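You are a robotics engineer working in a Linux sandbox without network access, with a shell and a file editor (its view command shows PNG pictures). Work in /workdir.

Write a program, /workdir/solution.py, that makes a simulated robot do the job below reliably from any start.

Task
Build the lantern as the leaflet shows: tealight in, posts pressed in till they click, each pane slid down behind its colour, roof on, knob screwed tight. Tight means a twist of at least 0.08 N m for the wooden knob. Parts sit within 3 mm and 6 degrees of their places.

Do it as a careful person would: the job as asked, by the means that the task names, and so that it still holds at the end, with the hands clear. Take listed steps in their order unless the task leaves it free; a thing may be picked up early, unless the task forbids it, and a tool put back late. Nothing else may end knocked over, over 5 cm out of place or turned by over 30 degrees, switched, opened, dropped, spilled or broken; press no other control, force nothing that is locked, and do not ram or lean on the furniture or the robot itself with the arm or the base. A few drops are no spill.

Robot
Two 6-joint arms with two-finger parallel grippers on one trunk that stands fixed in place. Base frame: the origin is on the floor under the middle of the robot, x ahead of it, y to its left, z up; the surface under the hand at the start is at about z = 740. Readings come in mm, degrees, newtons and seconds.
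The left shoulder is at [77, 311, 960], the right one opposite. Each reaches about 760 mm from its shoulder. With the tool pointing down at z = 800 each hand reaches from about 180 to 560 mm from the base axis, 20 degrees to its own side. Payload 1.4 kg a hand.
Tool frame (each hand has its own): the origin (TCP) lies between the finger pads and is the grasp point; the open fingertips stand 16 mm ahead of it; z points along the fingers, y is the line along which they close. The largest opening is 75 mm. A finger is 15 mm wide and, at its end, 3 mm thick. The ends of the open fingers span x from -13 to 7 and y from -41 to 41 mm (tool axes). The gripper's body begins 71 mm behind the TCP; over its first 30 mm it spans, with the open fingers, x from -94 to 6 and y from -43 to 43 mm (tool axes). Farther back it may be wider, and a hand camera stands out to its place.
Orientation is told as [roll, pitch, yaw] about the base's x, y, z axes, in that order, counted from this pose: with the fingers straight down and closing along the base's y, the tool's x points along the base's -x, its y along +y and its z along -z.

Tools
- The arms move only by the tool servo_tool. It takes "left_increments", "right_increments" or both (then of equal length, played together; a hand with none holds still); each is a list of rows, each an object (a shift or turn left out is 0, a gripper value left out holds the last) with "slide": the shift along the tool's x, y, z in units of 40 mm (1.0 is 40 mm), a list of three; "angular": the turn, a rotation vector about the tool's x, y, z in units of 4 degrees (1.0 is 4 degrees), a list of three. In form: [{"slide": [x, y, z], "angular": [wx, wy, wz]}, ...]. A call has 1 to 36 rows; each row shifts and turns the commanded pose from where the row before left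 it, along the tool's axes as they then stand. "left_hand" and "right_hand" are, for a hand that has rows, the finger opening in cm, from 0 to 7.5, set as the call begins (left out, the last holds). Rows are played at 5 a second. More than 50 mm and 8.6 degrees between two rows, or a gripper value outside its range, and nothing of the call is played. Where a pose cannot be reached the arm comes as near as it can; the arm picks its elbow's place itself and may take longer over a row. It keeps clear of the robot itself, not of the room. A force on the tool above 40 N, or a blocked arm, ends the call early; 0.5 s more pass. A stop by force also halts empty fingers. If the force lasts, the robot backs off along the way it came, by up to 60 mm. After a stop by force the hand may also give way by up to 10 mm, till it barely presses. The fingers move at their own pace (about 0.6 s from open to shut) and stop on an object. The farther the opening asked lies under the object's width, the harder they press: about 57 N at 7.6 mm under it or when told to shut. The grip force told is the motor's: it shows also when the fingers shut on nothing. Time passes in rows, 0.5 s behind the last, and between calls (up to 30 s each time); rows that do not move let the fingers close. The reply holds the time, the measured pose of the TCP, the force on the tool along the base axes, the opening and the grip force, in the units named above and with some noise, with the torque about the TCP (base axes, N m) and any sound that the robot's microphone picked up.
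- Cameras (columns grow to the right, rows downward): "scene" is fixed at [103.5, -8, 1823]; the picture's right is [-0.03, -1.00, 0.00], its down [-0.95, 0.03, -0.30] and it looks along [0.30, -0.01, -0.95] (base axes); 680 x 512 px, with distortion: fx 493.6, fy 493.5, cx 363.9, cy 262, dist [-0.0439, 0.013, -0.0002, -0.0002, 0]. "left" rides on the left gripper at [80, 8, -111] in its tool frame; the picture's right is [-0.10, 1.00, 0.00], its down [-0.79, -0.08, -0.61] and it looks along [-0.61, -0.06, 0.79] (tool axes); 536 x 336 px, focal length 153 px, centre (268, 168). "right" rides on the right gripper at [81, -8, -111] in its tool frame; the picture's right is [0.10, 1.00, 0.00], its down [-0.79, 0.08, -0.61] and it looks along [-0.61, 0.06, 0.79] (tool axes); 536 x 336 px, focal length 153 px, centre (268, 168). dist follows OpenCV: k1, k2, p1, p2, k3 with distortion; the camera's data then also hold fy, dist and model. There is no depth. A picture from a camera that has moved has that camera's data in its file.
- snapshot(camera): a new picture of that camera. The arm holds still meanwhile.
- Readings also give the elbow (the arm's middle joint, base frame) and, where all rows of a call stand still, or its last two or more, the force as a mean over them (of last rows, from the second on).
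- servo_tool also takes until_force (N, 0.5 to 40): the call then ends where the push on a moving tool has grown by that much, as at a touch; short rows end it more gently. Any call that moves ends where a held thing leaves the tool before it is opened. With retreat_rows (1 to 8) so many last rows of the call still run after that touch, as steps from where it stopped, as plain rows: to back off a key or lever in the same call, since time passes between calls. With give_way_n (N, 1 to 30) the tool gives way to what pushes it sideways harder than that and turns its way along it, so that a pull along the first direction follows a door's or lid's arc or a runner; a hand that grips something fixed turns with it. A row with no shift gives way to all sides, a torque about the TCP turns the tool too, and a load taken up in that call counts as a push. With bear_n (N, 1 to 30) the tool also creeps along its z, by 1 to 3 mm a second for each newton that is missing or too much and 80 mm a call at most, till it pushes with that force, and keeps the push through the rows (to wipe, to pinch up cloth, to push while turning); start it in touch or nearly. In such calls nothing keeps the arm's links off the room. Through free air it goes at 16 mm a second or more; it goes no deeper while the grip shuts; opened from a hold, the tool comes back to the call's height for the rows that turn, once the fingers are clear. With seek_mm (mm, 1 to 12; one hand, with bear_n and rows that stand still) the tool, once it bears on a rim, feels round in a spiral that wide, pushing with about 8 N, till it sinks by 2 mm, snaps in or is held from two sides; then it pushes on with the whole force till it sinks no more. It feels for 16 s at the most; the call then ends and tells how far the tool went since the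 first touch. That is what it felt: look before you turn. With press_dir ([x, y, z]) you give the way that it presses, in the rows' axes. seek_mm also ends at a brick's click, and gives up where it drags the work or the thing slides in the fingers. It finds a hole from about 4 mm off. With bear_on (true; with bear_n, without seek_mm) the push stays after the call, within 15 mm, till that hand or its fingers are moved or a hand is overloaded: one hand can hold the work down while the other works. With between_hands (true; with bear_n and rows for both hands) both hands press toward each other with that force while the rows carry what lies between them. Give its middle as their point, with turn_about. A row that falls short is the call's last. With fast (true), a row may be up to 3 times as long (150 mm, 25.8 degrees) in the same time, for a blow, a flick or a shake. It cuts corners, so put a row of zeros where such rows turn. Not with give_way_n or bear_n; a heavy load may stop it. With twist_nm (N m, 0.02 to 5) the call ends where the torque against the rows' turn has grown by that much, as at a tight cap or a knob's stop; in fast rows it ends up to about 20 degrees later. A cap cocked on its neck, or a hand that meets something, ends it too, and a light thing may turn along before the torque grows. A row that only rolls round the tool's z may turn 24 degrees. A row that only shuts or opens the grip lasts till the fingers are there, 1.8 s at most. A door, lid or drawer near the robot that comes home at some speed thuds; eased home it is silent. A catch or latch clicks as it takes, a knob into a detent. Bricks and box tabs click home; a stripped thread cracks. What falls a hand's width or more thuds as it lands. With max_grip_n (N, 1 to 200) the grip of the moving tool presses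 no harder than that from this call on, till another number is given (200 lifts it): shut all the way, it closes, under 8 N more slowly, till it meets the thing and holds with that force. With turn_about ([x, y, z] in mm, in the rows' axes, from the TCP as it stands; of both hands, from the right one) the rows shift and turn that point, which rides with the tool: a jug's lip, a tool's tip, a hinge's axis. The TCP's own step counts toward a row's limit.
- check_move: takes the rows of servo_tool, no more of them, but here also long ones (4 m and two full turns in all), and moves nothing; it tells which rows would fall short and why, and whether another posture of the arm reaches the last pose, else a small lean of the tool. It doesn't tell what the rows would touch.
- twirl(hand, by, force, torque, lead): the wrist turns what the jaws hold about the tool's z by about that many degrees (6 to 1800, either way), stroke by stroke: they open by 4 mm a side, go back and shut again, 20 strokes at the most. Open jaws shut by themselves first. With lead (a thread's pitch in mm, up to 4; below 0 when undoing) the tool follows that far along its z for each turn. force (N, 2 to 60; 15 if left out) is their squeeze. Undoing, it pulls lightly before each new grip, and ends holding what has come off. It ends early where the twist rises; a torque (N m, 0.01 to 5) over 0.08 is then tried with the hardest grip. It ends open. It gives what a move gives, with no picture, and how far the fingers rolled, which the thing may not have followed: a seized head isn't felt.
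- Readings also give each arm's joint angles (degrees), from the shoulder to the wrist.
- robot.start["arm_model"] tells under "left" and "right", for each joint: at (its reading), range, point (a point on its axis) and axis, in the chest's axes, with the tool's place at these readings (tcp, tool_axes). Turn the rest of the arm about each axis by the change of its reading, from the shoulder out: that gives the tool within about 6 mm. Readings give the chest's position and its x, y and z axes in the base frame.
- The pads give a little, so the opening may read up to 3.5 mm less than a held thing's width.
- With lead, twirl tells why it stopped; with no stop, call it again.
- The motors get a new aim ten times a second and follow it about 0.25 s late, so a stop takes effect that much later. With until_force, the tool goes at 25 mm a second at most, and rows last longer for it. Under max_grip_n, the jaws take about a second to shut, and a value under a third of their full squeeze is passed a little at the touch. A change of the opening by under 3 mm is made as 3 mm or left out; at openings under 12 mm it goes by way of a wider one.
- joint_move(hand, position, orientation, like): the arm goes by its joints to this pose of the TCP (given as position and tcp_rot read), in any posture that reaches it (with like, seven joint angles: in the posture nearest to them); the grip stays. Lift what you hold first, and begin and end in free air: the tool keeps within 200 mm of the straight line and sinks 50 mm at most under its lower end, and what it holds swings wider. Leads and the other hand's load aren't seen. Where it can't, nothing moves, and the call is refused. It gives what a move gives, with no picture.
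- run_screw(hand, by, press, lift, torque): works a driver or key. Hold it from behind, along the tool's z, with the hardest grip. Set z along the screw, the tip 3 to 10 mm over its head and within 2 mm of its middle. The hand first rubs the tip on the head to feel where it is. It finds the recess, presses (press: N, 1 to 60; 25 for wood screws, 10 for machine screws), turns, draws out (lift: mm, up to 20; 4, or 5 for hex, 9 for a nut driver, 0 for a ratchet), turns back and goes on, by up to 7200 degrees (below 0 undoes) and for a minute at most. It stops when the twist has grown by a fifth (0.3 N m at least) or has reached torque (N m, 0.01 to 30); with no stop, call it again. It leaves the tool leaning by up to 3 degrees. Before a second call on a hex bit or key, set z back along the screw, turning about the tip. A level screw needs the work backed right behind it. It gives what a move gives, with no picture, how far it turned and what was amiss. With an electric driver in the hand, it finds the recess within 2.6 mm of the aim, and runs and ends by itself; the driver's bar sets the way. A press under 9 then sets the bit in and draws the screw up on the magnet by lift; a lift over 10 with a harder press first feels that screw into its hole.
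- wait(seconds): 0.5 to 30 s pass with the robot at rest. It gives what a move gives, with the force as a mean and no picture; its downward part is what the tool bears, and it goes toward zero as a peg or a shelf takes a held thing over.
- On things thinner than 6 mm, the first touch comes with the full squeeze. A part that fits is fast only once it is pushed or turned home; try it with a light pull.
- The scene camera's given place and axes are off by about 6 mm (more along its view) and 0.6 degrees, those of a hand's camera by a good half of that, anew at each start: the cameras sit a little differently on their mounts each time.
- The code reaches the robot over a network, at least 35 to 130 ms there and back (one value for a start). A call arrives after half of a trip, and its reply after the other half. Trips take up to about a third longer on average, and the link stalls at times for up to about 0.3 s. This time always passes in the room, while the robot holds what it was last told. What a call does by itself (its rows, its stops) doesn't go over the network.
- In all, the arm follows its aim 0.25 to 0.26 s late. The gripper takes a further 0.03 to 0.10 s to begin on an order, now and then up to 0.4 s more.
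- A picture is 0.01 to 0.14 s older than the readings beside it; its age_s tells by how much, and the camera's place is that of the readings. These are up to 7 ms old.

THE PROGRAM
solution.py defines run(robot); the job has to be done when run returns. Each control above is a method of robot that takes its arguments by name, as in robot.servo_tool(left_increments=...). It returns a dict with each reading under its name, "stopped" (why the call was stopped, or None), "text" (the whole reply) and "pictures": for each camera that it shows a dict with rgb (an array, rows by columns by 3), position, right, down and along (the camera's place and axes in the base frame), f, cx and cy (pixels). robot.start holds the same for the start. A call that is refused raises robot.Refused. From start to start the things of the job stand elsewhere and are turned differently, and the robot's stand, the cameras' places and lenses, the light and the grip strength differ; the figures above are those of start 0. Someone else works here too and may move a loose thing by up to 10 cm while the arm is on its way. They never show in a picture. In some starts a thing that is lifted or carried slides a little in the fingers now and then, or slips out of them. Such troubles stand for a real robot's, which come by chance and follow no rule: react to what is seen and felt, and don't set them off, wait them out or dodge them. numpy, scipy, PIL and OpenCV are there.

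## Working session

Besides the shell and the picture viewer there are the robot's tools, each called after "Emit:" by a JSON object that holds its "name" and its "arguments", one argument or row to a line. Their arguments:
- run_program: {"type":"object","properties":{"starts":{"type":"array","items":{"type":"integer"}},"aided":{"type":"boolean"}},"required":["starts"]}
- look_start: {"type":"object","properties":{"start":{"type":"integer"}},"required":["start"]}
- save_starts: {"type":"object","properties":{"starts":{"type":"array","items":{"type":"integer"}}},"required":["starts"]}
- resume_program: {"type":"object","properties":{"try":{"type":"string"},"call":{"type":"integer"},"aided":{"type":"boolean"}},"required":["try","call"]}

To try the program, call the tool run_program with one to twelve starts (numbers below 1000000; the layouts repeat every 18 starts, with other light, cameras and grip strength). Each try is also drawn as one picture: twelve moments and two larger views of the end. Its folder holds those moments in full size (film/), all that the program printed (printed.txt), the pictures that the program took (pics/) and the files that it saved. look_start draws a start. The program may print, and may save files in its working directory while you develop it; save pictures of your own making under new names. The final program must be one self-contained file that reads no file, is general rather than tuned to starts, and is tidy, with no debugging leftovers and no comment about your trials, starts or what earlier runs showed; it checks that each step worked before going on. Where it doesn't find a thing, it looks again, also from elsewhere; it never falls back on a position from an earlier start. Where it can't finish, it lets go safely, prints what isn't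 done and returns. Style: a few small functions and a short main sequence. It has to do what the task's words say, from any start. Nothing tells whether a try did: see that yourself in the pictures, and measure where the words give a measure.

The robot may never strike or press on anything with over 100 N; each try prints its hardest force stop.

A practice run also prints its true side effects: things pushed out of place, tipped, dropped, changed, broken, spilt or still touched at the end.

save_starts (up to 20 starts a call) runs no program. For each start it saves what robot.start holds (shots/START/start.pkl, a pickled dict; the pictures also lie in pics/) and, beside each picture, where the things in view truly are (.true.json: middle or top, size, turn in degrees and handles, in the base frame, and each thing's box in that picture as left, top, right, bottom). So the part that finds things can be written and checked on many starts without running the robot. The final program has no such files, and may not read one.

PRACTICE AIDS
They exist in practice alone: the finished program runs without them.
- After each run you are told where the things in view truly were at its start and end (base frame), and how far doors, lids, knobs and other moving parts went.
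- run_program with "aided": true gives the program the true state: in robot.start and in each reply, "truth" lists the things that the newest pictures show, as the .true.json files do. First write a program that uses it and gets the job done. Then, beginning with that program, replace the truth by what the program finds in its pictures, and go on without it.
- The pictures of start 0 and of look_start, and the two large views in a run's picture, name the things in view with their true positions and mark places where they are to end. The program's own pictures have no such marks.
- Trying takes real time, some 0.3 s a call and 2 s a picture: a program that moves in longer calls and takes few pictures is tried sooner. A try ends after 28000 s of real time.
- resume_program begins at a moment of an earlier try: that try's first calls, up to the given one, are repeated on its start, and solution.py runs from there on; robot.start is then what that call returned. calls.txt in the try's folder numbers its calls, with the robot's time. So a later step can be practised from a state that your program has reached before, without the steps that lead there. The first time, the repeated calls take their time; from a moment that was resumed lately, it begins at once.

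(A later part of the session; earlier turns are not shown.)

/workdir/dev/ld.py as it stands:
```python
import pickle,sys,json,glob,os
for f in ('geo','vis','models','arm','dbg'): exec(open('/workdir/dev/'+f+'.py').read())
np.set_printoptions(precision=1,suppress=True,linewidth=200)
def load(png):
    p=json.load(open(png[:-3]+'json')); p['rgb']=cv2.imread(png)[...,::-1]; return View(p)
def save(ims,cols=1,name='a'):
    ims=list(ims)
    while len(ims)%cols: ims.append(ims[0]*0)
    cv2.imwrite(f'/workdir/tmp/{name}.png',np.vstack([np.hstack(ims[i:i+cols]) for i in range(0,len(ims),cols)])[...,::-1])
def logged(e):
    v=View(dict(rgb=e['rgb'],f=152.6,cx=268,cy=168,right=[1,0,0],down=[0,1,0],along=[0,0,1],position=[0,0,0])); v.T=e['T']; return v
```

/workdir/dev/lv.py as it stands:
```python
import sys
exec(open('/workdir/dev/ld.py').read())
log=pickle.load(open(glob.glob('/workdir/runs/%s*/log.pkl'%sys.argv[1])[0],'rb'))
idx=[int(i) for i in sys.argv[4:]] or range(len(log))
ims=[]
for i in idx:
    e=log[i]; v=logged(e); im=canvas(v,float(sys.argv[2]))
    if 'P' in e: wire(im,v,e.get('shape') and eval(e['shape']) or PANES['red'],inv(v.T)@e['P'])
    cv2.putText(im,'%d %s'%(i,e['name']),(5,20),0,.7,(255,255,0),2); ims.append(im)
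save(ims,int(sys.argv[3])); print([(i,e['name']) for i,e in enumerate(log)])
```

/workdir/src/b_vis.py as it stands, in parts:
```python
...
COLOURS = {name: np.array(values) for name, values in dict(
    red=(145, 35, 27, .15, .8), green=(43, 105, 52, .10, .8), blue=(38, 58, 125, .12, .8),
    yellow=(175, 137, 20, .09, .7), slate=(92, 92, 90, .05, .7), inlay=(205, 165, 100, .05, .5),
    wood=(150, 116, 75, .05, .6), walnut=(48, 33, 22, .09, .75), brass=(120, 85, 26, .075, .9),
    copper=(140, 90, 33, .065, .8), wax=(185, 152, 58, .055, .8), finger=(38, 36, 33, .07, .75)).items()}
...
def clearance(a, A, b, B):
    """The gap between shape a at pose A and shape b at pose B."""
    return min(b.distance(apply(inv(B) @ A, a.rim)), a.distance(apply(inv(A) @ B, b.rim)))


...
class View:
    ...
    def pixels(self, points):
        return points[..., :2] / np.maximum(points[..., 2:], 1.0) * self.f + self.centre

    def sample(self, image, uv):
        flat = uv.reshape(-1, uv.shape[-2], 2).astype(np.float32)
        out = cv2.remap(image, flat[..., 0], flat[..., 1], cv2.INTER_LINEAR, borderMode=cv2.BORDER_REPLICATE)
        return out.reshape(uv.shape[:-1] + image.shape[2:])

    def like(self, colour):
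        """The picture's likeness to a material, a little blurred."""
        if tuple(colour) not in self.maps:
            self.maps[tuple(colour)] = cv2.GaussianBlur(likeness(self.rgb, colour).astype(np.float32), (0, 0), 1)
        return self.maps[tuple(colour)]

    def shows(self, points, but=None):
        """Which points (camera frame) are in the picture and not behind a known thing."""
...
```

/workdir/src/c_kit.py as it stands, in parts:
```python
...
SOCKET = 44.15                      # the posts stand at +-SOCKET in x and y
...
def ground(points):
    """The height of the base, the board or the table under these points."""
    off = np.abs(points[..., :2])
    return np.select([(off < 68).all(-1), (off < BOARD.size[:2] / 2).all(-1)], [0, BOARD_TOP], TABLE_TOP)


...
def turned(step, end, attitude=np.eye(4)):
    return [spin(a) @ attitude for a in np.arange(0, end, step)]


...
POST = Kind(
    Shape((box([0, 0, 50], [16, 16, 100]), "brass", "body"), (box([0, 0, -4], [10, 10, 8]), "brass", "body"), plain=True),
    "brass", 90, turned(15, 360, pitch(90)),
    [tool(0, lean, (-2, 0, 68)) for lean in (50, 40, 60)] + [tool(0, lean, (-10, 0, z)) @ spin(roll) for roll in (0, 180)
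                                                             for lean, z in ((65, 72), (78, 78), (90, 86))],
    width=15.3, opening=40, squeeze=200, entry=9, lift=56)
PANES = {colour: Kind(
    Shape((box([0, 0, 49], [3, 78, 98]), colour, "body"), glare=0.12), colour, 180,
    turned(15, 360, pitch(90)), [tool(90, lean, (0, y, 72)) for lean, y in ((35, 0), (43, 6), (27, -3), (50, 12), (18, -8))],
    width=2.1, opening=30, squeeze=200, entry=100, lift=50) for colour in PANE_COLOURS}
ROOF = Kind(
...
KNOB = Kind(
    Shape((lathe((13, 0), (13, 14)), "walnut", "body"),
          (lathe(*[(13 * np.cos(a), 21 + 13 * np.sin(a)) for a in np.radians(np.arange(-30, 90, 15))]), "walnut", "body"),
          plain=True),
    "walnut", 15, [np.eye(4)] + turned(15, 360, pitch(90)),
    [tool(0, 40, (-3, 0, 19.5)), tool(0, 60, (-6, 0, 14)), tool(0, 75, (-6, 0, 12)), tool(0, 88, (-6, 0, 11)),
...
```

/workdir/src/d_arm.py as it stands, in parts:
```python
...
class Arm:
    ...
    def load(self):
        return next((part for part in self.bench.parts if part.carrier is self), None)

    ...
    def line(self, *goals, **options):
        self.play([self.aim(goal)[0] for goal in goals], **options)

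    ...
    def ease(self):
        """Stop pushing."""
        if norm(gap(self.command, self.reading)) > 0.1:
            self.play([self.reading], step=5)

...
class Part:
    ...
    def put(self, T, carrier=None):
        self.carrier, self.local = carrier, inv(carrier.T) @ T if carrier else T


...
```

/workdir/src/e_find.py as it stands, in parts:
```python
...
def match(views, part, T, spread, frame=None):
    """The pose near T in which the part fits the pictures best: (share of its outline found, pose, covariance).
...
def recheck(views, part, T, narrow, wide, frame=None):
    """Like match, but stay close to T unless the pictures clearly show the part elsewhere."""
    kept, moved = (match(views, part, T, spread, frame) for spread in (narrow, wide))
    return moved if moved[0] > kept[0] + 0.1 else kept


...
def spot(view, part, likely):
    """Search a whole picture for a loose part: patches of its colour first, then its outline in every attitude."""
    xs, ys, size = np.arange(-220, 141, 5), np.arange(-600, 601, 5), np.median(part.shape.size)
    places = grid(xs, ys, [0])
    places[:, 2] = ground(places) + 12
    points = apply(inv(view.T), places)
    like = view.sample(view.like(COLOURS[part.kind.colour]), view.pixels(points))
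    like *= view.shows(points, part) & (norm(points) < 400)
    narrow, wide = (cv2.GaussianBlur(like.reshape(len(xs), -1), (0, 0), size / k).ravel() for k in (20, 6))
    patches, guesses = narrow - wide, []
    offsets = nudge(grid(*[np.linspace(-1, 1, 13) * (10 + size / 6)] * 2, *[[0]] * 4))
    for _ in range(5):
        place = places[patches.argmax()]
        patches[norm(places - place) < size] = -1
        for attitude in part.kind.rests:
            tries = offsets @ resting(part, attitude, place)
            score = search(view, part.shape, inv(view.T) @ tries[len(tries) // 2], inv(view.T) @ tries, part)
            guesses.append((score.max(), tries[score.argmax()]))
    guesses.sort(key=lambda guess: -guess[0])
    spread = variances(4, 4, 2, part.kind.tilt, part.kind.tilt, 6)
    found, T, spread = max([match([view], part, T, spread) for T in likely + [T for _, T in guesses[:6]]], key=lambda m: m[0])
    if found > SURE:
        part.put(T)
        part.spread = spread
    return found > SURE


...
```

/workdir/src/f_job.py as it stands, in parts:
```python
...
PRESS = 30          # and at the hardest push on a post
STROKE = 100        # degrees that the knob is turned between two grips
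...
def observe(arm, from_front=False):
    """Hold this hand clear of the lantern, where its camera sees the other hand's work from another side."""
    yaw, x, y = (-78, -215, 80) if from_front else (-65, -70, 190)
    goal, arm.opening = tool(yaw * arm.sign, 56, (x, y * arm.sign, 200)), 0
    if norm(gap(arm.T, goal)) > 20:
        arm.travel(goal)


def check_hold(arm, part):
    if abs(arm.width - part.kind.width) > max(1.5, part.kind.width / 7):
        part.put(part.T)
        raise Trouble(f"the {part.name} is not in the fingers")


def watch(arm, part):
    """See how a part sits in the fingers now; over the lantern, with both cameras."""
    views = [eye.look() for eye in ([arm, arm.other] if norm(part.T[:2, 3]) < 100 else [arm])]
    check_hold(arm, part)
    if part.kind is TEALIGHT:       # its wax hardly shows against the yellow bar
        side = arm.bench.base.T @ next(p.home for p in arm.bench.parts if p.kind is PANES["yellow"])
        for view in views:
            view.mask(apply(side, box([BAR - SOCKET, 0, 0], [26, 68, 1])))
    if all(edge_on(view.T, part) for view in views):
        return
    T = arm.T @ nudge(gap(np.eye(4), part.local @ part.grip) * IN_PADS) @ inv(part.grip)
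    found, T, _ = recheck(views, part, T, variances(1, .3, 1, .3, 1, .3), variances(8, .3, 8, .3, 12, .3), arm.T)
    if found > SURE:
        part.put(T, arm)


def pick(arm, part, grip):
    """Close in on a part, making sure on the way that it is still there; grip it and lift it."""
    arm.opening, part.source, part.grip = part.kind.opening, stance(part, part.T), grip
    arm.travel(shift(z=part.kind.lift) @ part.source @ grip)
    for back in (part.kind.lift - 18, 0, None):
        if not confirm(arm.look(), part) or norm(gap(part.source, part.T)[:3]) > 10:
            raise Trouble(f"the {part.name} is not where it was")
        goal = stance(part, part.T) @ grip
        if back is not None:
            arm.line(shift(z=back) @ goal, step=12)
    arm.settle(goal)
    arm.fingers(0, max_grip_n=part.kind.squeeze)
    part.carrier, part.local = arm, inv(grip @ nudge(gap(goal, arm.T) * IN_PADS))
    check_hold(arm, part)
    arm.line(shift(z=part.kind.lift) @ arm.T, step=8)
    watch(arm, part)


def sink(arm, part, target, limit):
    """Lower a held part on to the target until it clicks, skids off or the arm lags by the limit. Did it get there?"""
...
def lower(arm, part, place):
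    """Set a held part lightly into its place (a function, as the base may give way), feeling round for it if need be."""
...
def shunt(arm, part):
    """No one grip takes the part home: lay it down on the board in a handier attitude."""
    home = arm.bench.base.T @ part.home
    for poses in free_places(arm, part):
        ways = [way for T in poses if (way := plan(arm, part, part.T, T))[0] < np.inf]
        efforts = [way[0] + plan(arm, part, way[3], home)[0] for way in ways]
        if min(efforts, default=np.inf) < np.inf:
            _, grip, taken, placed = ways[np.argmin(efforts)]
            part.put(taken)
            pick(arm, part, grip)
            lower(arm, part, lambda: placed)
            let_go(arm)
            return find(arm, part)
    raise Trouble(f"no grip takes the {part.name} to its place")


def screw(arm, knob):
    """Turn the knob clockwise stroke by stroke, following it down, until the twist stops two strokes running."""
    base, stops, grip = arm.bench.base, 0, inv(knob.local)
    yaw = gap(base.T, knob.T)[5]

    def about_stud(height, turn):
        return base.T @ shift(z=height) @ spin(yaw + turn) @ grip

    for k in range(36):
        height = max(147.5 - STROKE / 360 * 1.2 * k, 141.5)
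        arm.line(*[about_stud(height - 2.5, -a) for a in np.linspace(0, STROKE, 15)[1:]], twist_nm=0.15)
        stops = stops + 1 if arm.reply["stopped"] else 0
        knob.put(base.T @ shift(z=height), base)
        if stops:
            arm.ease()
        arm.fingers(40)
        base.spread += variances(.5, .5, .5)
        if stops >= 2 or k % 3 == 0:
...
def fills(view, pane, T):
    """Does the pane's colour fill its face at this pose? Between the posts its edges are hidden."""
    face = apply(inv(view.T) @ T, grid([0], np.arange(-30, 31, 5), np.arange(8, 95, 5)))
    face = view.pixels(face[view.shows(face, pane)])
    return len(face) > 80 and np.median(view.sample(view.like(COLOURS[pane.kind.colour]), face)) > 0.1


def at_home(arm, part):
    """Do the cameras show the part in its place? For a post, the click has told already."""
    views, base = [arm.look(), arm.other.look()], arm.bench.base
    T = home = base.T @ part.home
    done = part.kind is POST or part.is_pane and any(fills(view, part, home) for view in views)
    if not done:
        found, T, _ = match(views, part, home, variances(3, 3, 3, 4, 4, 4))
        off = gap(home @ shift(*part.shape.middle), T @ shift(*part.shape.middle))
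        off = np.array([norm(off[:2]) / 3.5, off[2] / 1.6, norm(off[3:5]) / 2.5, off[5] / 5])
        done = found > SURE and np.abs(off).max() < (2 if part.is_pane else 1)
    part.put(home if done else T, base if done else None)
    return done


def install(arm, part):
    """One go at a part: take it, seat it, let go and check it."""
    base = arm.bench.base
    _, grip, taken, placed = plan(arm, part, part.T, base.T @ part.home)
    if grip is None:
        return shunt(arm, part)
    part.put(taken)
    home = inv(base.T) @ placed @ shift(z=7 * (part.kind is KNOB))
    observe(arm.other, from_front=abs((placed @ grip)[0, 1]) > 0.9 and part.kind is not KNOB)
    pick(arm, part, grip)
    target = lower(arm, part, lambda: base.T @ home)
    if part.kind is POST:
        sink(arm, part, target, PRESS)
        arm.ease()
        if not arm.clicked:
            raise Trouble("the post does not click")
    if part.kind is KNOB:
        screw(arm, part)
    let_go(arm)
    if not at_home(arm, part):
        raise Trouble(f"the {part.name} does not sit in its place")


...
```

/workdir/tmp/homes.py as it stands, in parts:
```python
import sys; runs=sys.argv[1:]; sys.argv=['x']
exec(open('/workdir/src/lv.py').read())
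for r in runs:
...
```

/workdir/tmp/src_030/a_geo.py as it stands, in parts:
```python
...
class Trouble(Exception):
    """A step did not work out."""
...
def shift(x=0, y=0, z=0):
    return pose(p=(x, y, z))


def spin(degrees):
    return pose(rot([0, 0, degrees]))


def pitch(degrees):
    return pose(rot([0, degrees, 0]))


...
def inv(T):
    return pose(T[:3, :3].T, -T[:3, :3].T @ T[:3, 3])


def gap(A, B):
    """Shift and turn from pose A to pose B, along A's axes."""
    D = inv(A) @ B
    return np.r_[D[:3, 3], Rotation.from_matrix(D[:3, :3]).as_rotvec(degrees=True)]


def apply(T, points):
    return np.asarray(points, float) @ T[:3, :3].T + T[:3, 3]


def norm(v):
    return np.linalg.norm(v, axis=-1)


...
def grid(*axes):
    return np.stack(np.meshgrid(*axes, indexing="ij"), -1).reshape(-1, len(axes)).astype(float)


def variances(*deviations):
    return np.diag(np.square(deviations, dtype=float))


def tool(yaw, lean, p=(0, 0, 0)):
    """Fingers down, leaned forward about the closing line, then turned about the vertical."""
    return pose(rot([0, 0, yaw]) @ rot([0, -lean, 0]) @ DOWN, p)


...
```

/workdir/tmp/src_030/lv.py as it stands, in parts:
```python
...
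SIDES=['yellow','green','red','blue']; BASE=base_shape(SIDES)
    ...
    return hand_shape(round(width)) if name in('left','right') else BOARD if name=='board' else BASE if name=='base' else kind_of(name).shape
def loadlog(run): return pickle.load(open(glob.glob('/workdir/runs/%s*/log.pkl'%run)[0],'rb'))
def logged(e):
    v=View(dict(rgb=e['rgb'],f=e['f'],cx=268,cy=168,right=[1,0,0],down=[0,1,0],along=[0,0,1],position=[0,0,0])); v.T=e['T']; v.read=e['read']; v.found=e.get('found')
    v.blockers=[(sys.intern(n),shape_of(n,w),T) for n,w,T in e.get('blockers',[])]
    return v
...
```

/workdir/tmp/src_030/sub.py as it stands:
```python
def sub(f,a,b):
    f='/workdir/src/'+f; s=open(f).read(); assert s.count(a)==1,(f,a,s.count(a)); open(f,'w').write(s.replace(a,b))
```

```bash
cd /workdir; grep -h " plan " runs/034*/printed.txt | sed 's/^\[[^]]*\] *plan //; s/ cpu.*//' | sort | awk '{k=$1; a[k]=a[k] "\n   " $0} END{for(k in a) print a[k]}' | grep -v "^$" | cut -c1-70 | awk '{print}' | column -c 200 | head -70; grep -n "===== knob" -A60 runs/034_start20/printed.txt | cut -c1-200 | head -90
```

```text
457:[407 465s] ===== knob 10
458-[407 465s]     swing lack 0.72 2 [ 11.8  44.7 158.4]
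459-[408 467s]     swing l [ 12.   47.2 196.5] yaw 1 lean 47 lag [ 0.2  2.5 -2. ]
460-[409 469s]     swing l [-29.4 341.9 113. ] yaw 1 lean 11 lag [2.1 0.5 0.5]
461-[410 469s]     look l 114 0.79 jump [-0.1  0.6  0.1 -0.   0.1 -0.1] base [ 0.5 -0.9  0.2]
462-[410 469s]    spot knob 114 True [ 64.8 332.4  -6.7  60.5  74.9 -60.1] [46.  40.2 24.8 41.9 39.1 38.3]
463-[411 472s]     swing l [ 86.5 313.   30.2] yaw 0 lean 10 lag [ 1.3 -0.4  1.4]
464-[412 472s]     look l 115 0.86 jump [-0.6  0.2  0.4  0.1 -0.1 -0.2] base [ 0.3 -0.8  0.3]
465-[412 472s]    spot knob 115 True [ 49.7 139.7  -7.3   2.   90.   -2.2] [45.9 62.4 62.3 48.7 30.3 60.9 48.6]
466-[412 472s]   plan knob inf  cpu 45
467-no grip takes the knob to its place; trying again
468-[415 490s]     swing l [ 24.3 139.2 120.3] yaw -0 lean 10 lag [-0.6 -1.1 -4.9]
469-[416 490s]     look l 116 0.76 jump [ 0.2 -0.9  0.2  0.   0.2  0.2] base [ 0.4 -0.   0.2]
470-[416 490s]    spot knob 116 True [  77.9  319.2   -7.3 -126.5    1.   127.1] [22.7 59.2 56.1 58.9 62.7 51.8 54.9]
471-[417 494s]     swing l [ 78.8 318.   29.8] yaw 1 lean 10 lag [0.9 1.1 1.5]
472-[418 494s]     look l 117 0.85 jump [-0.2  0.5  0.2 -0.  -0.  -0.1] base [0.3 0.  0.2]
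473-[418 494s]    spot knob 117 True [ 50.  140.6  -7.    5.8  91.7  -5.3] [35.6 60.4 62.4 42.7 31.9 50.6 43.6]
474-[418 494s]   plan knob inf  cpu 59
475-no grip takes the knob to its place; trying again
476-[421 512s]     swing l [ 25.7 139.3 121.9] yaw -0 lean 10 lag [ 0.5 -0.6 -3.2]
477-[422 512s]     look l 118 0.80 jump [ 0.  -0.4  0.2  0.   0.   0.1] base [0.3 0.2 0.2]
478-[422 512s]    spot knob 118 True [ 20.  371.7 -20.3   0.4  -0.   -0.5] [51.5 57.9 58.5 58.2 69.1 53.5 61.4]
479-[422 512s]     swing lack 0.18 2 [ 42.2 343.9  41.9]
480-[423 515s]     swing l [ 43.8 342.8  81.7] yaw 0 lean 10 lag [ 1.6 -1.2 -0.3]
481-[424 516s]     swing l [ 38.1 369.4  32.7] yaw 0 lean 10 lag [1.3 0.4 0.7]
482-[425 516s]     look l 119 0.84 jump [-0.3 -0.9  0.5  0.  -0.   0.1] base [0.1 0.3 0.3]
483-[425 516s]    spot knob 119 True [ 20.4 371.1 -20.3  -0.1  -0.8   1.1] [89.7 52.5 89.7 36.2 54.7 44.6 53.4]
484-[425 516s]   plan knob 3.1 yaw -14 lean 41 -> yaw 15 lean 40 cpu 74
485-[426 520s]     swing l [ 16.8 372.3  32.9] yaw -13 lean 40 lag [-0.4  0.5 -2.2]
486-[427 520s]     look l 120 0.68 jump [ 0.1 -1.5  0.3  0.2  0.   0. ] base [0.1 0.3 0.3]
487-[427 520s]      confirm knob [120] 0.59 (0.59 0.60) moved [ 0.5  0.3 -0.6 -0.1  0.1  0.2] | est [ 20.6 371.4  -4.1] true [ 21. 370.  -3.] tilt 0
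488-[429 522s]     look l 121 0.72 jump [-0.4 -0.4 -0.1  0.1 -0.   0. ] base [0.1 0.3 0.3]
489-[429 522s]      confirm knob [121] 0.76 (0.76 0.75) moved [-0.3  0.5  0.  -0.1  0.1  0.2] | est [ 20.3 371.9  -4.1] true [ 21. 370.  -3.] tilt 0
490-[431 523s]     look l 122 0.58 jump [-0.1  0.2  0.1  0.  -0.   0. ] base [0.1 0.4 0.3]
491-[431 523s]      confirm knob [122] 0.45 (0.45 0.45) moved [-0.2  0.2  0.1 -0.1 -0.1 -0.2] | est [ 20.2 372.1  -4. ] true [ 21. 370.  -3.] tilt 0
492-[431 523s]     settled [ 0.4 -0.4  0.3] [-0.3  0.2  0.1] lag [ 0.1 -0.3  0.4]
493-[432 526s]     fingers l 0 -> 25.0 27.3
494-[434 527s]     look l 123 0.68 jump [ 0.3 -0.3  0.2  0.   0.1  0.1] base [0.1 0.4 0.3]
495-[434 527s]      watch knob [123] 0.62 (0.62 0.63) moved [-0.3 -0.1 -0.1  0.  -0.  -0. ] | est [ 19.7 372.4  28.5] true [ 20. 370.  29.] tilt 0
496-[434 527s]     swing lack 0.16 2 [ 15.5  27.5 184.9]
497-[435 531s]     swing l [ 14.3  27.  225.3] yaw 13 lean 37 lag [-1.2 -0.5  0.3]
498-[436 532s]     swing l [ -4.5  -1.2 200.4] yaw 15 lean 40 lag [-2.1 -1.1 -3. ]
499-[437 532s]     look l 124 0.92 jump [ 1.3 -0.5 -0.3  0.  -0.   0.2] base [0.1 0.4 0.3]
500-[438 532s]     look r 125 0.84 jump [-0. -0. -0.  0.  0.  0.] base [0.4 0.5 0.3]
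501-[438 532s]      watch knob [124, 125] 0.80 (0.80 0.81) moved [ 1.8 -0.1  0.7  0.   0.3 -0. ] | est [ -4.1  -1.8 195.2] true [ -4.  -3. 195.] tilt 2
502-[440 534s]     look l 126 0.92 jump [-0.5  0.1  0.2 -0.  -0.1 -0.1] base [0.4 0.5 0.3]
503-[441 534s]     look r 127 0.83 jump [-0. -0. -0.  0.  0.  0.] base [0.4 0.6 0.1]
504-[441 534s]      watch knob [126, 127] 0.83 (0.83 0.83) moved [ 0.2 -0.1 -0.5  0.   0.2 -0. ] | est [ -0.9  -0.4 173.2] true [  0.  -1. 173.] tilt 1
505-[444 537s]     settled [ 0.   0.4 -0.4] [ 0.1 -0.2  0.2] lag [-0.9 -0.4 -4.1]
506-[445 538s]       sink [0.7 0.2 7.8] [ 0.  -0.3 -0.3] lag [-0.3 -0.4 -1.4] limit 5.0 F [ 1.2 -2.3  0.6]
507-[446 539s]       sink [0.8 0.2 6.7] [-0.1 -0.2 -0. ] lag [ 0.2 -0.2  1. ] limit 5.0 F [-1.7  1.7  0.7]
508-[447 540s]       sink [ 0.5 -0.8  1.9] [-0.2 -0.3  0. ] lag [ 0.4 -1.  -0.3] limit 5.0 F [ 4.8 -5.7 -0.2]
509-[448 541s]       sink [ 0.1  0.5 -0.9] [ 0.3 -0.1  0.1] lag [ 0.4 -0.5  0.5] limit 5.0 F [-5.7  5.1  0.3]
510-[449 542s]       sink [ 0.9  1.2 -1.3] [ 0.2 -0.2  0.1] lag [1.1 0.5 3.5] limit 5.0 F [ 1.7 -4.4  8.7]
511-[450 544s]       sink [ 0.9  1.3 -2.1] [ 0.3 -0.4  0.1] lag [1.6 1.3 6.3] limit 5.0 F [-1.4 -0.3 10. ]
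512-[451 552s]       stroke [  1.    0.4 168.2] yaw -84 lean 41 lag [ 0.7 -1.4  2.3] M [0.03, -0.13, 0.03] 25.0
513-[452 554s]     fingers l 40 -> 39.8 0.0
514-[453 554s]     look l 128 0.83 jump [ 0.4 -0.  -0.   0.1  0.2  0. ] base [0.4 0.6 0.1]
515-[455 558s]     look l 129 0.89 jump [-1.   0.5  0.6 -0.1 -0.1 -0.1] base [0.4 0.6 0.1]
516-[458 561s]     settled [ 0.2 -0.2  0.2] [-0.2  0.  -0. ] lag [1.9 0.4 1. ]
517-[459 563s]     fingers l 0 -> 25.0 27.6bash: column: command not found
```

```bash
cd /workdir; grep -h " plan " runs/034*/printed.txt | sed 's/^\[[^]]*\] *plan //; s/ cpu.*//; s/ pane//' | awk '{a[$1]=a[$1] " " $2} END{for(k in a) print k, a[k]}'; grep -h "at_home" runs/03[2-4]*/printed.txt | sed 's/^\[[^]]*\] *at_home //; s/  */ /g' | sort | cut -c1-150
```

```text
tealight  4.3 4.3 4.4 4.2 4.3 4.3 4.3 4.3 4.3 6.5 4.3 4.5
red  1.3 1.3 1.2 1.4 1.3 1.3 1.5 1.3 1.3 1.3 1.4 1.2
yellow  2.9 2.4 3.5 inf inf inf inf inf inf 5.8 2.9 inf inf inf inf inf inf inf inf inf inf inf inf inf inf inf inf inf inf 3.0 inf inf inf inf inf inf 3.0
knob  inf inf 3.1 5.8 7.3 inf 7.3 inf inf 3.1 inf inf inf inf inf inf 3.2 inf 4.3 4.9 5.3
roof  1.0 1.0 1.0 1.0 1.0 1.0 1.0
post  1.0 1.0 1.0 1.0 1.0 1.0 1.0 1.0 1.0 1.0 1.0 1.0 1.0 1.0 1.0 1.0 1.0 1.0 1.0 1.0 1.0 1.0 1.0 1.0 1.0 1.0 1.0 1.0 1.0 1.0 1.0 1.0 1.0 1.0 1.0 1.0 1.0 1.0 1.0 1.0 1.0 1.0 1.0 1.0 1.0 1.0 1.0 1.0
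blue  1.2 1.2 2.3 2.4 2.3 1.2 2.4 1.2 2.4 1.2 2.4 1.2
green  1.8 1.5 2.5 2.5 3.4 1.8 2.5 1.7 2.5 2.1 2.3 2.0
blue pane [90, 91] 0.43 () moved [-0. 0.4 -0.7 -0.5 0.3 -0.8] | est [ 0.4 -43.7 48.3] true [ 1. -44. 49.] tilt 0
blue pane [90, 91] 0.45 () moved [ 0.1 -0. -0.5 0. -0.4 0.3] | est [ 0.5 -43.9 48.5] true [ 1. -45. 49.] tilt 0
blue pane [90, 91] 0.46 () moved [-0. 0.3 -0.7 -0.4 0.2 0.4] | est [ 0.3 -44. 48.3] true [ 1. -44. 49.] tilt 0
blue pane [90, 91] 0.49 () moved [ 0. 0.2 -0.8 -0.2 -0.5 -0. ] | est [ 0.1 -43.9 48.2] true [ 1. -44. 49.] tilt 0
blue pane [90, 91] 0.51 () moved [-0. 0.2 -0.7 -0.2 0.3 0.3] | est [ 0.3 -44.3 48.3] true [ 1. -45. 49.] tilt 0
blue pane [94, 95] 0.47 () moved [-0. -0.1 -0.5 0.1 0.3 -0. ] | est [ 0.3 -44.3 48.5] true [ 1. -45. 49.] tilt 0
blue pane [97, 98] 0.46 (0.46 0.47) moved [ 0. -0.1 -0.5 0.2 0.1 0.2] | est [ 0.3 -44.4 48.5] true [ 1. -45. 49.] tilt 0
knob [141, 142] 0.68 () moved [ 0.8 1.2 0.2 -0.1 0.7 0. ] | est [ 1.3 0.4 157.9] true [ 2. -1. 158.] tilt 0
knob [141, 142] 0.79 () moved [-0.1 0.2 0.1 -4.4 2.1 0.7] | est [ 0.8 -0.9 157.9] true [ 2. -1. 158.] tilt 0
knob [141, 142] 0.81 (0.81 0.81) moved [-0.1 1.9 0. 0.1 0. -0. ] | est [ 0.5 0.5 157.8] true [ 1. -1. 158.] tilt 0
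knob [145, 146] 0.68 () moved [ 0.4 0.6 0.3 0.1 0.2 -0.1] | est [ 1.5 -0. 158.1] true [ 3. -1. 158.] tilt 0
knob [145, 146] 0.82 () moved [-0.2 0.3 -0.1 -0.6 0.3 -0.8] | est [ 0.8 -1.5 157.7] true [ 3. -2. 158.] tilt 0
knob [149, 150] 0.71 () moved [ 0.6 1.2 0.9 -0.1 0.5 0.3] | est [ 1.6 0.8 158.7] true [ 2. -1. 158.] tilt 0
knob [156, 157] 0.74 () moved [ 0.3 0.8 -0. -1.1 0.6 0.6] | est [ 1.6 -0.5 157.8] true [ 3. -2. 158.] tilt 0
knob [166, 167] 0.73 (0.73 0.72) moved [ 0.2 1.4 0.2 -0.1 -0.1 0. ] | est [ 0.2 -0. 158. ] true [ 1. -1. 158.] tilt 0
roof [112, 113] 0.57 () moved [-0. 0.2 0.3 0.5 0.2 0.4] | est [ 0.4 -0.7 122.8] true [ 2. -1. 122.] tilt 0
roof [112, 113] 0.59 () moved [ 0.9 0.7 0.5 0.5 -0.3 0.1] | est [ 1.2 -0.7 123. ] true [ 2. -1. 122.] tilt 0
roof [112, 113] 0.61 (0.61 0.61) moved [-0.2 1.6 0.4 0.6 0. 0.4] | est [ 0.2 0.3 122.9] true [ 1. 0. 122.] tilt 0
roof [112, 113] 0.62 () moved [ 0.3 0.9 0.2 0.1 0.1 -0. ] | est [ 0.6 -0.5 122.7] true [ 2. -1. 122.] tilt 0
roof [112, 113] 0.63 () moved [ 0.3 0.3 0.4 0.6 -0.8 0.2] | est [ 0.8 -0.8 122.9] true [ 2. -1. 122.] tilt 0
roof [112, 113] 0.64 () moved [ 0.5 0.5 0.4 0.7 -0.4 0.7] | est [ 1.3 -0.4 122.9] true [ 2. -1. 122.] tilt 0
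roof [112, 113] 0.67 () moved [-0.6 -0.9 1.1 0.1 -0.2 0.1] | est [ -1.1 -1.6 123.6] true [ 1. -1. 122.] tilt 0
roof [116, 117] 0.59 () moved [ 0.7 1.9 0.3 0.7 -0.5 1.2] | est [ 0.8 0.3 122.8] true [ 2. 0. 122.] tilt 0
roof [129, 130] 0.64 (0.64 0.65) moved [ 0.5 -0.5 1. 0. -0.3 0.9] | est [ 0.5 -1.1 123.5] true [ 2. -2. 122.] tilt 0
tealight [20, 21] 0.76 (0.76 0.84) moved [ 1.2 0.6 1.1 -1.1 1.5 0. ] | est [1. 1. 3.6] true [-1. 0. 5.] tilt 7
tealight [20, 21] 0.89 () moved [-0.2 -0.6 0.4 0.6 -1.1 0.2] | est [-0.3 -0.2 2.7] true [ 0. -1. 2.] tilt 0
tealight [20, 21] 0.89 () moved [-0.6 0.3 0.4 0.5 -1. -0.2] | est [-0.6 0.5 2.6] true [0. 0. 2.] tilt 0
tealight [20, 21] 0.91 () moved [ 0.2 0.3 0.6 0.6 -0.3 -0.1] | est [0.3 0.6 2.8] true [ 1. -1. 2.] tilt 0
tealight [20, 21] 0.91 () moved [ 1.1 0.3 0.4 0.2 -0.7 0.1] | est [1.1 0.4 2.7] true [1. 0. 2.] tilt 0
tealight [20, 21] 0.92 () moved [ 0.5 -0.3 0.3 0.6 -0. 0.1] | est [ 0.5 -0. 2.6] true [1. 0. 2.] tilt 0
tealight [20, 21] 0.92 () moved [ 0.7 0.1 0.5 0.4 -0.9 0. ] | est [0.7 0.4 2.7] true [1. 0. 2.] tilt 0
tealight [20, 21] 0.92 () moved [ 0.8 0.5 1. 0.5 -0.4 0.2] | est [0.5 1. 3.2] true [1. 0. 2.] tilt 0
tealight [20, 21] 0.92 () moved [ 0.9 0.7 0.5 0.4 -0.3 0.2] | est [0.9 1. 2.7] true [1. 0. 2.] tilt 0
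tealight [20, 21] 0.92 () moved [ 1. -0.1 0.5 0.9 -0.7 -0.1] | est [1. 0.3 2.8] true [1. 0. 2.] tilt 0
tealight [20, 21] 0.92 () moved [-0. -0.4 0.3 0.8 -0.8 0.2] | est [-0. -0. 2.5] true [0. 0. 2.] tilt 0
tealight [20, 21] 0.92 (0.92 0.92) moved [-0.3 0.1 0. 0.2 -0.1 0. ] | est [-0.2 0.2 2.5] true [0. 0. 2.] tilt 0
tealight [20, 21] 0.93 () moved [-0.7 0.1 0.7 0.6 -0. 0.1] | est [-0.7 0.4 2.9] true [0. 0. 2.] tilt 0
tealight [20, 21] 0.93 () moved [-1.3 1.2 0.7 0.8 -0.2 0.1] | est [-1.3 1.7 3. ] true [-1. 0. 2.] tilt 0
tealight [20, 21] 0.93 (0.93 0.93) moved [ 0.4 0. 0.4 0.3 0. -0. ] | est [0.3 0.5 2.9] true [1. 0. 2.] tilt 0
tealight [20, 21] 0.93 (0.93 0.93) moved [-0.5 0.3 -0.1 0.3 -0.4 -0. ] | est [-0.6 0.5 2.3] true [-1. 0. 2.] tilt 0
tealight [20, 21] 0.93 (0.93 0.93) moved [-0.9 0.1 -0.1 0.4 -0.4 0. ] | est [-0.9 0.4 2.4] true [-1. 0. 2.] tilt 0
tealight [24, 25] 0.90 (0.48 0.90) moved [-3.9 -1.2 3.6 -2.4 10.7 -0.2] | est [-4. -0.7 6. ] true [-4. -1. 6.] tilt 11
tealight [37, 38] 0.90 (0.90 0.90) moved [ 0.4 0.2 0. 0.2 -0.1 0. ] | est [0.4 0.5 2.5] true [1. 0. 2.] tilt 0
yellow pane [100, 101] 0.45 (0.45 0.51) moved [0.6 0. 0.2 0.3 0.8 0.6] | est [45.2 -0.3 49.2] true [46. 0. 49.] tilt 0
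yellow pane [100, 101] 0.54 () moved [ 0.1 -0.9 0.6 0.8 0.1 0.9] | est [44.6 -1.1 49.6] true [44. 0. 49.] tilt 0
yellow pane [100, 101] 0.54 () moved [ 1.1 0.7 -0.2 1.1 1.7 -0.9] | est [45.7 0.7 48.8] true [45. 0. 49.] tilt 0
yellow pane [100, 101] 0.55 () moved [-3.1 1.3 2.4 -0.4 -2.2 0.2] | est [41.5 1.1 51.4] true [45. 0. 49.] tilt 0
yellow pane [100, 101] 0.58 () moved [ 0. -0. 0.1 0.2 0.3 -0.7] | est [44.5 0.4 49.1] true [45. 1. 49.] tilt 0
yellow pane [100, 101] 0.61 () moved [ 0.9 -0. -0.3 0.3 1.2 -0.9] | est [45.6 0. 48.7] true [45. 0. 49.] tilt 0
yellow pane [100, 101] 0.63 () moved [-0.3 -0.3 0.5 0.4 0. -0.5] | est [44.4 -0.4 49.5] true [45. 0. 49.] tilt 0
yellow pane [104, 105] 0.54 () moved [-0.3 -1.4 1.1 -0.9 -0.2 -0.1] | est [44. -1.6 50.1] true [45. 0. 49.] tilt 0
yellow pane [117, 118] 0.61 (0.61 0.61) moved [ 0.2 -0. -0. -0.4 0.2 -0.7] | est [44.2 -0.4 49. ] true [45. -1. 49.] tilt 0
```

```bash
cd /workdir; grep -l "at_home blue pane \[90" runs/034*/printed.txt; grep -l "at_home yellow pane \[100" runs/034*/printed.txt; r=$(grep -l "at_home blue pane \[90" runs/034*/printed.txt | xargs grep -l "at_home yellow pane \[100" | head -1 | cut -d/ -f2); echo $r; python src/lv.py $r 1.5 2 90 91 100 101
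```

```text
runs/034_start20/printed.txt
runs/034_start24/printed.txt
runs/034_start31/printed.txt
runs/034_start35/printed.txt
runs/034_start40/printed.txt
runs/034_start20/printed.txt
runs/034_start24/printed.txt
runs/034_start30/printed.txt
runs/034_start31/printed.txt
runs/034_start35/printed.txt
runs/034_start40/printed.txt
034_start20
```

View /workdir/tmp/a.png

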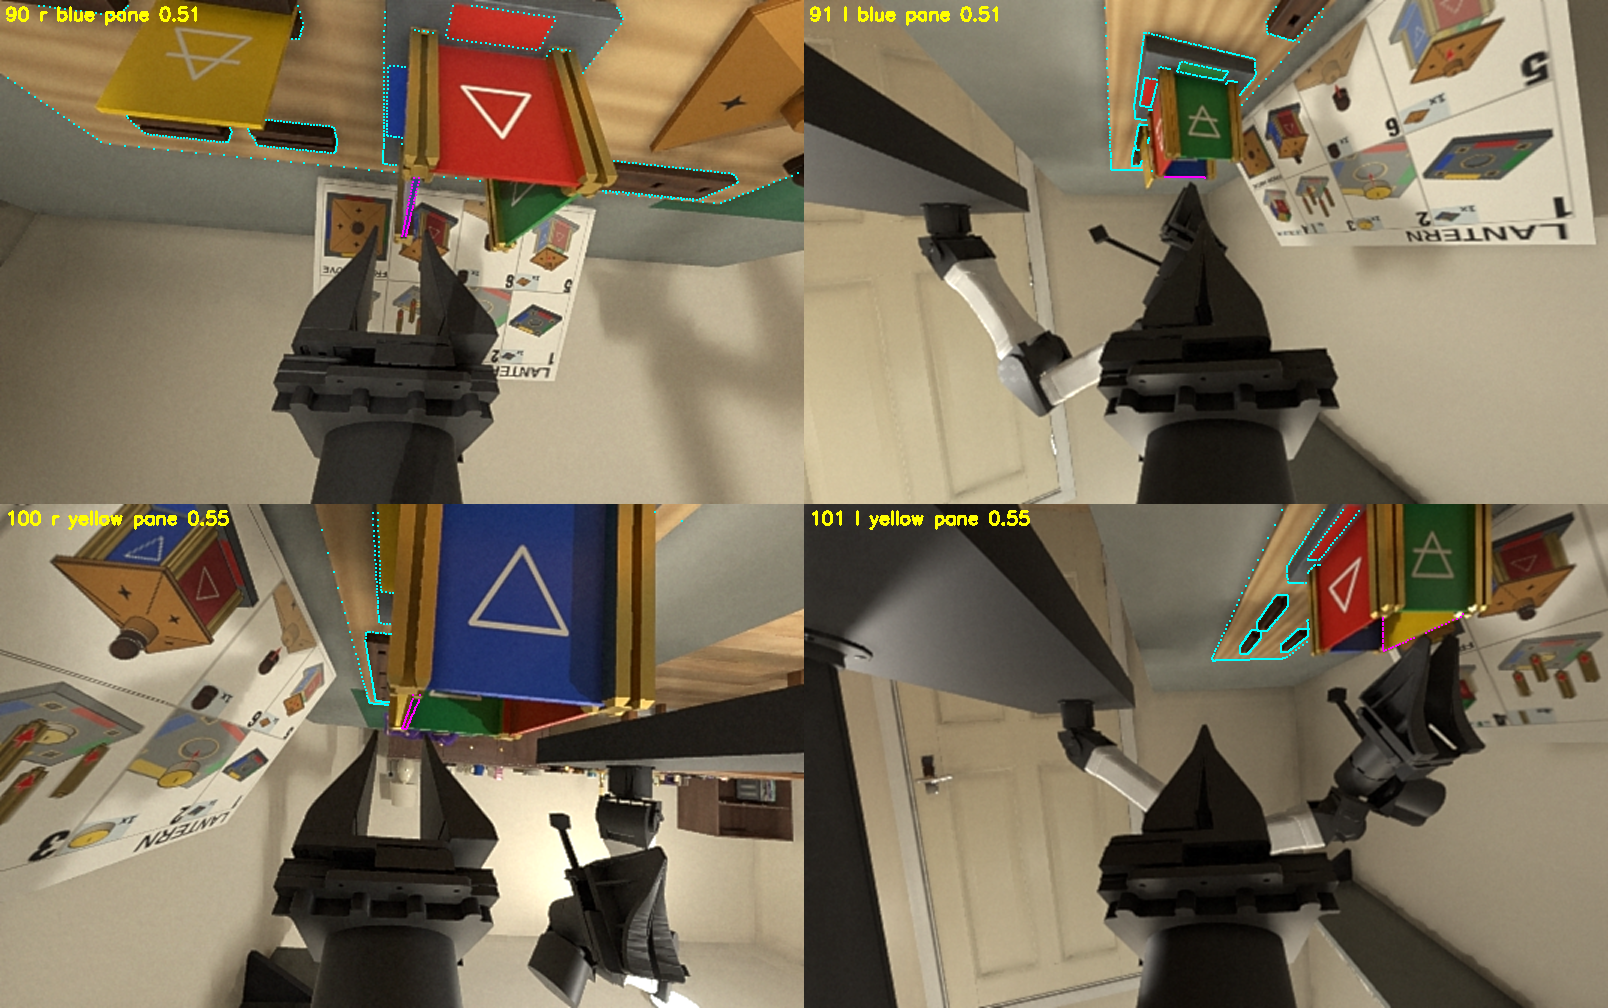

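```bash
cd /workdir; cat > tmp/fills.py <<'EOF'
exec(open('/workdir/src/lv.py').read())
import re
for d in sorted(glob.glob('/workdir/runs/034*')):
    L=pickle.load(open(d+'/log.pkl','rb')); txt=open(d+'/printed.txt').read(); out=[]
    for m in re.finditer(r'===== (\w+) pane.*?fingers r 30 -> .*?look r (\d+).*?look l (\d+)',txt,re.S):
        c=m[1]; r=[]
        for i in (int(m[2]),int(m[3])):
            e=L[i]; v=logged(e); B=[T for n,s,T in v.blockers if n=='base'][0]
            v.blockers=[b for b in v.blockers if b[0]!=c+' pane']
            T=B@spin(90*SIDES.index(c))@shift(SOCKET)
            for zs in (np.arange(8,95,3),np.arange(104,116,3)):
                face=apply(T,grid([0],np.arange(-30,31,5),zs)); face=v.pixels(face[v.shows(face)])
                r.append('%3d:%.2f'%(len(face),np.median(v.sample(v.like(COLOURS[c]),face)) if len(face) else 0))
        out.append(c[0]+' '+' '.join(r))
    print(d[-7:],' | '.join(out))
EOF
python tmp/fills.py
```

```text
start20 r  78:0.33  52:0.31 347:0.94  29:0.02 | g  78:0.14  52:0.07 377:0.54  34:0.02 | b  96:0.13  52:0.15 107:0.68  39:0.02 | y  32:0.27  52:0.07  83:0.96  27:0.12
start24 r  78:0.41  52:0.29 339:0.95  28:0.02 | g  66:0.19  52:0.05 376:0.53  30:0.02 | b  78:0.16  52:0.07 108:0.60  32:0.02 | y  56:0.51  52:0.41  90:0.96  29:0.19
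start26 r  96:0.53  52:0.41 348:0.98  26:0.02 | b  89:0.33  52:0.18 264:0.52  34:0.02 | g  97:0.21  52:0.22 377:0.60  37:0.02 | y  43:0.42  52:0.11  83:0.98  28:0.18
start29 r  79:0.61  52:0.32 345:0.95  29:0.02 | b  78:0.40  52:0.19 265:0.65  32:0.02 | g  50:0.14  52:0.04 377:0.70  32:0.01
start30 r 107:0.43  52:0.43 348:0.96  27:0.02 | b 110:0.26  52:0.16 264:0.61  39:0.02 | g  83:0.20  52:0.07 376:0.55  28:0.01 | y  36:0.38  52:0.06  86:0.98  26:0.01
start31 r  82:0.42  52:0.27 346:0.98  28:0.02 | g  84:0.31  52:0.10 377:0.69  35:0.02 | b  82:0.34  52:0.17  95:0.61  35:0.02 | y  32:0.34  52:0.02  82:0.97  28:0.04
start32 r  91:0.35  52:0.43 347:0.98  26:0.04 | b  84:0.18  52:0.14 264:0.50  32:0.02 | g  54:0.16  52:0.04 376:0.57  31:0.01
start33 r 100:0.56  52:0.46 348:0.99  30:0.02 | g  77:0.19  52:0.04 377:0.59  34:0.02 | b 122:0.36  52:0.17  96:0.56  50:0.02
start34 r  85:0.28  52:0.28 347:0.97  24:0.10 | b  84:0.21  52:0.20 268:0.50  34:0.02 | g  53:0.12  52:0.04 377:0.58  34:0.01
start35 r  86:0.34  52:0.24 345:0.97  28:0.04 | g  92:0.23  52:0.15 377:0.65  35:0.02 | b  92:0.24  52:0.18 104:0.65  37:0.02 | y  37:0.36  52:0.04  83:0.97  30:0.20
start37 r  91:0.39  52:0.39 348:0.96  26:0.02 | b 109:0.41  52:0.20 245:0.61  42:0.02 | g  46:0.22  52:0.05 377:0.69  31:0.01
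start40 r  78:0.28  52:0.25 343:0.96  28:0.02 | g  44:0.09  52:0.04 376:0.58  28:0.02 | b  78:0.11  52:0.07 106:0.64  34:0.02 | y  25:0.26  52:0.03  88:0.97  23:0.03
```

```bash
cd /workdir; grep -H "not where it was\|not in the fingers" runs/0[23]*/printed.txt | cut -d/ -f2- | sed 's/printed.txt//' | cut -c1-100; ls runs | wc -l; ls runs/034_start40; ls runs | sed 's/_start.*//' | uniq -c | awk '$1>1' | tr '\n' ' '
```

```text
023_start2/:the blue pane is not where it was; trying again
023_start2/:the blue pane is not where it was; trying again
023_start2/:the blue pane is not where it was; trying again
023_start2/:the blue pane is not where it was; trying again
023_start2/:the blue pane is not where it was; trying again
023_start2/:the blue pane is not where it was; trying again
027_start2/:the knob is not where it was; trying again
027_start2/:the knob is not where it was; trying again
030_start18/:the roof is not where it was; trying again
031_start24/:the tealight is not where it was; trying again
031_start24/:the tealight is not where it was; trying again
031_start25/:the post is not where it was; trying again
031_start27/:the post is not where it was; trying again
034_start24/:the knob is not where it was; trying again
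034_start24/:the knob is not where it was; trying again
034_start40/:the knob is not where it was; trying again
66
calls.pkl
calls.txt
cp_136.pkl
cp_175.pkl
cp_21.pkl
cp_212.pkl
cp_251.pkl
cp_291.pkl
cp_328.pkl
cp_369.pkl
cp_406.pkl
cp_63.pkl
cp_98.pkl
film
film.png
log.pkl
pics
printed.txt
solution.py
      2 004       4 020       8 030       8 031       2 032       4 033      12 034 
```

```bash
cd /workdir/src; cp -r /workdir/src /workdir/tmp/src_034; cat > ../tmp/ed.py <<'EOF'
exec(open('/workdir/src/sub.py').read())
sub('c_kit.py', '''    turned(15, 360, pitch(90)), [tool(90, lean, (0, y, 72)) for lean, y in ((35, 0), (43, 6), (27, -3), (50, 12), (18, -8))],
''', '''    turned(15, 360, pitch(90)),
    [tool(90, lean, (0, y, z))
     for lean, y, z in ((35, 0, 72), (43, 6, 72), (57, 16, 78), (27, -3, 72), (63, 20, 82), (18, -8, 72))],
''')
sub('e_find.py', '''    places[:, 2] = ground(places) + 12
    points = apply(inv(view.T), places)
    like = view.sample(view.like(COLOURS[part.kind.colour]), view.pixels(points))
    like *= view.shows(points, part) & (norm(points) < 400)
''', '''    places[:, 2] = ground(places) + 12
    points = apply(inv(view.T), places)
    beyond = points * (1 + 10 / (view.T[2, 3] - places[:, 2:]))     # where the same rays all but meet the ground
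    like = view.sample(view.like(COLOURS[part.kind.colour]), view.pixels(points))
    like *= view.shows(beyond, part) & (norm(points) < 400)
''')
sub('e_find.py', '''            guesses.append((score.max(), tries[score.argmax()]))
    guesses.sort(key=lambda guess: -guess[0])
''', '''            guesses.append((score.max(), tries[score.argmax()]))
    guesses = [T for _, T in sorted(guesses, key=lambda guess: -guess[0])
               if all(clearance(part.shape, T, shape, view.T @ P) > -5 for _, shape, P in view.blockers)]
''')
sub('e_find.py', '''    found, T, spread = max([match([view], part, T, spread) for T in likely + [T for _, T in guesses[:6]]], key=lambda m: m[0])
''', '''    matches = [match([view], part, T, spread) for T in likely + guesses[:6]]
    found, T, spread = max(matches, key=lambda m: m[0], default=(0, None, None))
''')
sub('f_job.py', '''    found, T, _ = recheck(views, part, T, variances(1, .3, 1, .3, 1, .3), variances(8, .3, 8, .3, 12, .3), arm.T)
''', '''    swivel = 12 if len(views) > 1 else 3    # the hand's own camera can hardly tell it
    found, T, _ = recheck(views, part, T, variances(1, .3, 1, .3, 1, .3), variances(8, .3, 8, .3, swivel, .3), arm.T)
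''')
sub('f_job.py', '''    """Does the pane's colour fill its face at this pose? Between the posts its edges are hidden."""
    face = apply(inv(view.T) @ T, grid([0], np.arange(-30, 31, 5), np.arange(8, 95, 5)))
    face = view.pixels(face[view.shows(face, pane)])
    return len(face) > 80 and np.median(view.sample(view.like(COLOURS[pane.kind.colour]), face)) > 0.1
''', '''    """Does the pane's colour fill its face at this pose and end at its top? Between the posts its edges are hidden."""
    def colour(low, high):
        face = apply(inv(view.T) @ T, grid([0], np.arange(-30, 31, 5), np.arange(low, high, 3)))
        face = view.pixels(face[view.shows(face, pane)])
        return np.median(view.sample(view.like(COLOURS[pane.kind.colour]), face)) if len(face) > 15 else 0

    return colour(8, 95) > max(0.25, 2 * colour(104, 116))
''')
sub('f_job.py', '''        found, T, _ = match(views, part, home, variances(3, 3, 3, 4, 4, 4))
''', '''        turn = 0.5 if part.kind is KNOB else 4      # the stud keeps the knob upright
        found, T, _ = match(views, part, home, variances(3, 3, 3, turn, turn, turn))
''')
sub('f_job.py', '''def pick(arm, part, grip):
    """Close in on a part, making sure on the way that it is still there; grip it and lift it."""
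''', '''def grasp(arm, part, grip):
    """Close in on a part, making sure on the way that it is still there, and grip it."""
''')
sub('f_job.py', '''    check_hold(arm, part)
    arm.line(shift(z=part.kind.lift) @ arm.T, step=8)
''', '''    check_hold(arm, part)


def pick(arm, part, grip):
    grasp(arm, part, grip)
    arm.line(shift(z=part.kind.lift) @ arm.T, step=8)
''')
sub('f_job.py', '''    yaw = gap(base.T, knob.T)[5]
''', '''    yaw, top = gap(base.T, knob.T)[5], min(knob.T[2, 3] + 2, 147.5)
''')
sub('f_job.py', "max(147.5 - STROKE", "max(top - STROKE")
sub('f_job.py', '''    part.put(taken)
    home = inv(base.T) @ placed @ shift(z=7 * (part.kind is KNOB))
    observe(arm.other, from_front=abs((placed @ grip)[0, 1]) > 0.9 and part.kind is not KNOB)
    pick(arm, part, grip)
    target = lower(arm, part, lambda: base.T @ home)
    if part.kind is POST:
        sink(arm, part, target, PRESS)
        arm.ease()
        if not arm.clicked:
            raise Trouble("the post does not click")
''', '''    home = inv(base.T) @ placed @ shift(z=7 * (part.kind is KNOB))
    observe(arm.other, from_front=abs((placed @ grip)[0, 1]) > 0.9 and part.kind is not KNOB)
    if part.kind is KNOB and norm(part.T[:3, 3] - placed[:3, 3]) < 9:       # on its thread already: never lift it
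        part.put(shift(z=part.T[2, 3] - placed[2, 3]) @ placed)
        grasp(arm, part, grip)
    else:
        part.put(taken)
        pick(arm, part, grip)
        target = lower(arm, part, lambda: base.T @ home)
    if part.kind is POST:
        sink(arm, part, target, PRESS)
        arm.ease()
        if not arm.clicked:
            raise Trouble("the post does not click")
''')
EOF
python ../tmp/ed.py; cat ../tmp/redo.py; cat ../tmp/short.py
```

```text
import sys; sys.argv=['x']
exec(open('/workdir/src/lv.py').read())
def redo(run,name,shape=None):
    log=loadlog(run); done=set()
    for i,e in enumerate(log):
        ms=[m for m in e['marks'] if m['name']==name]
        if len(ms)!=2 or i in done: continue
        idx=[i]+([i+1] if i+1<len(log) and log[i+1]['marks'] and log[i+1]['marks'][0]['T0'] is ms[0]['T0'] else []); done|=set(idx)
        views=[logged(log[k]) for k in idx]
        for v in views: v.blockers=[b for b in v.blockers if b[0]!=name]
        p=Part(name,shape or shape_of(name),ms[0]['T0']); out=[]
        for m in ms:
            f,T,_=match(views,p,m['T0'],m['spread'],m['frame']); out.append('%.2f->%.2f %s %s'%(m['found'],f,apply(T,p.shape.middle),np.degrees(T[:2,2])))
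        t=[t for t in e['truth'] if name in t['name']]
        print(idx,out,(np.array(t[0]['centre'])-[485,10,769],t[0]['tilt']) if t else '')
if __name__=='__main__':
    redo('027_start2','roof')
    for c in ((54,39,29,.08,.65),(47,32,21,.09,.75)):
        COLOURS['walnut']=np.array(c); KNOB.shape.colour[:]=c; redo('027_start2','knob')
def _early(arm, part):
    if arm.bench.parts.index(part) > 1: raise RuntimeError("enough")
wrap(G, "insist", None, _early)
```

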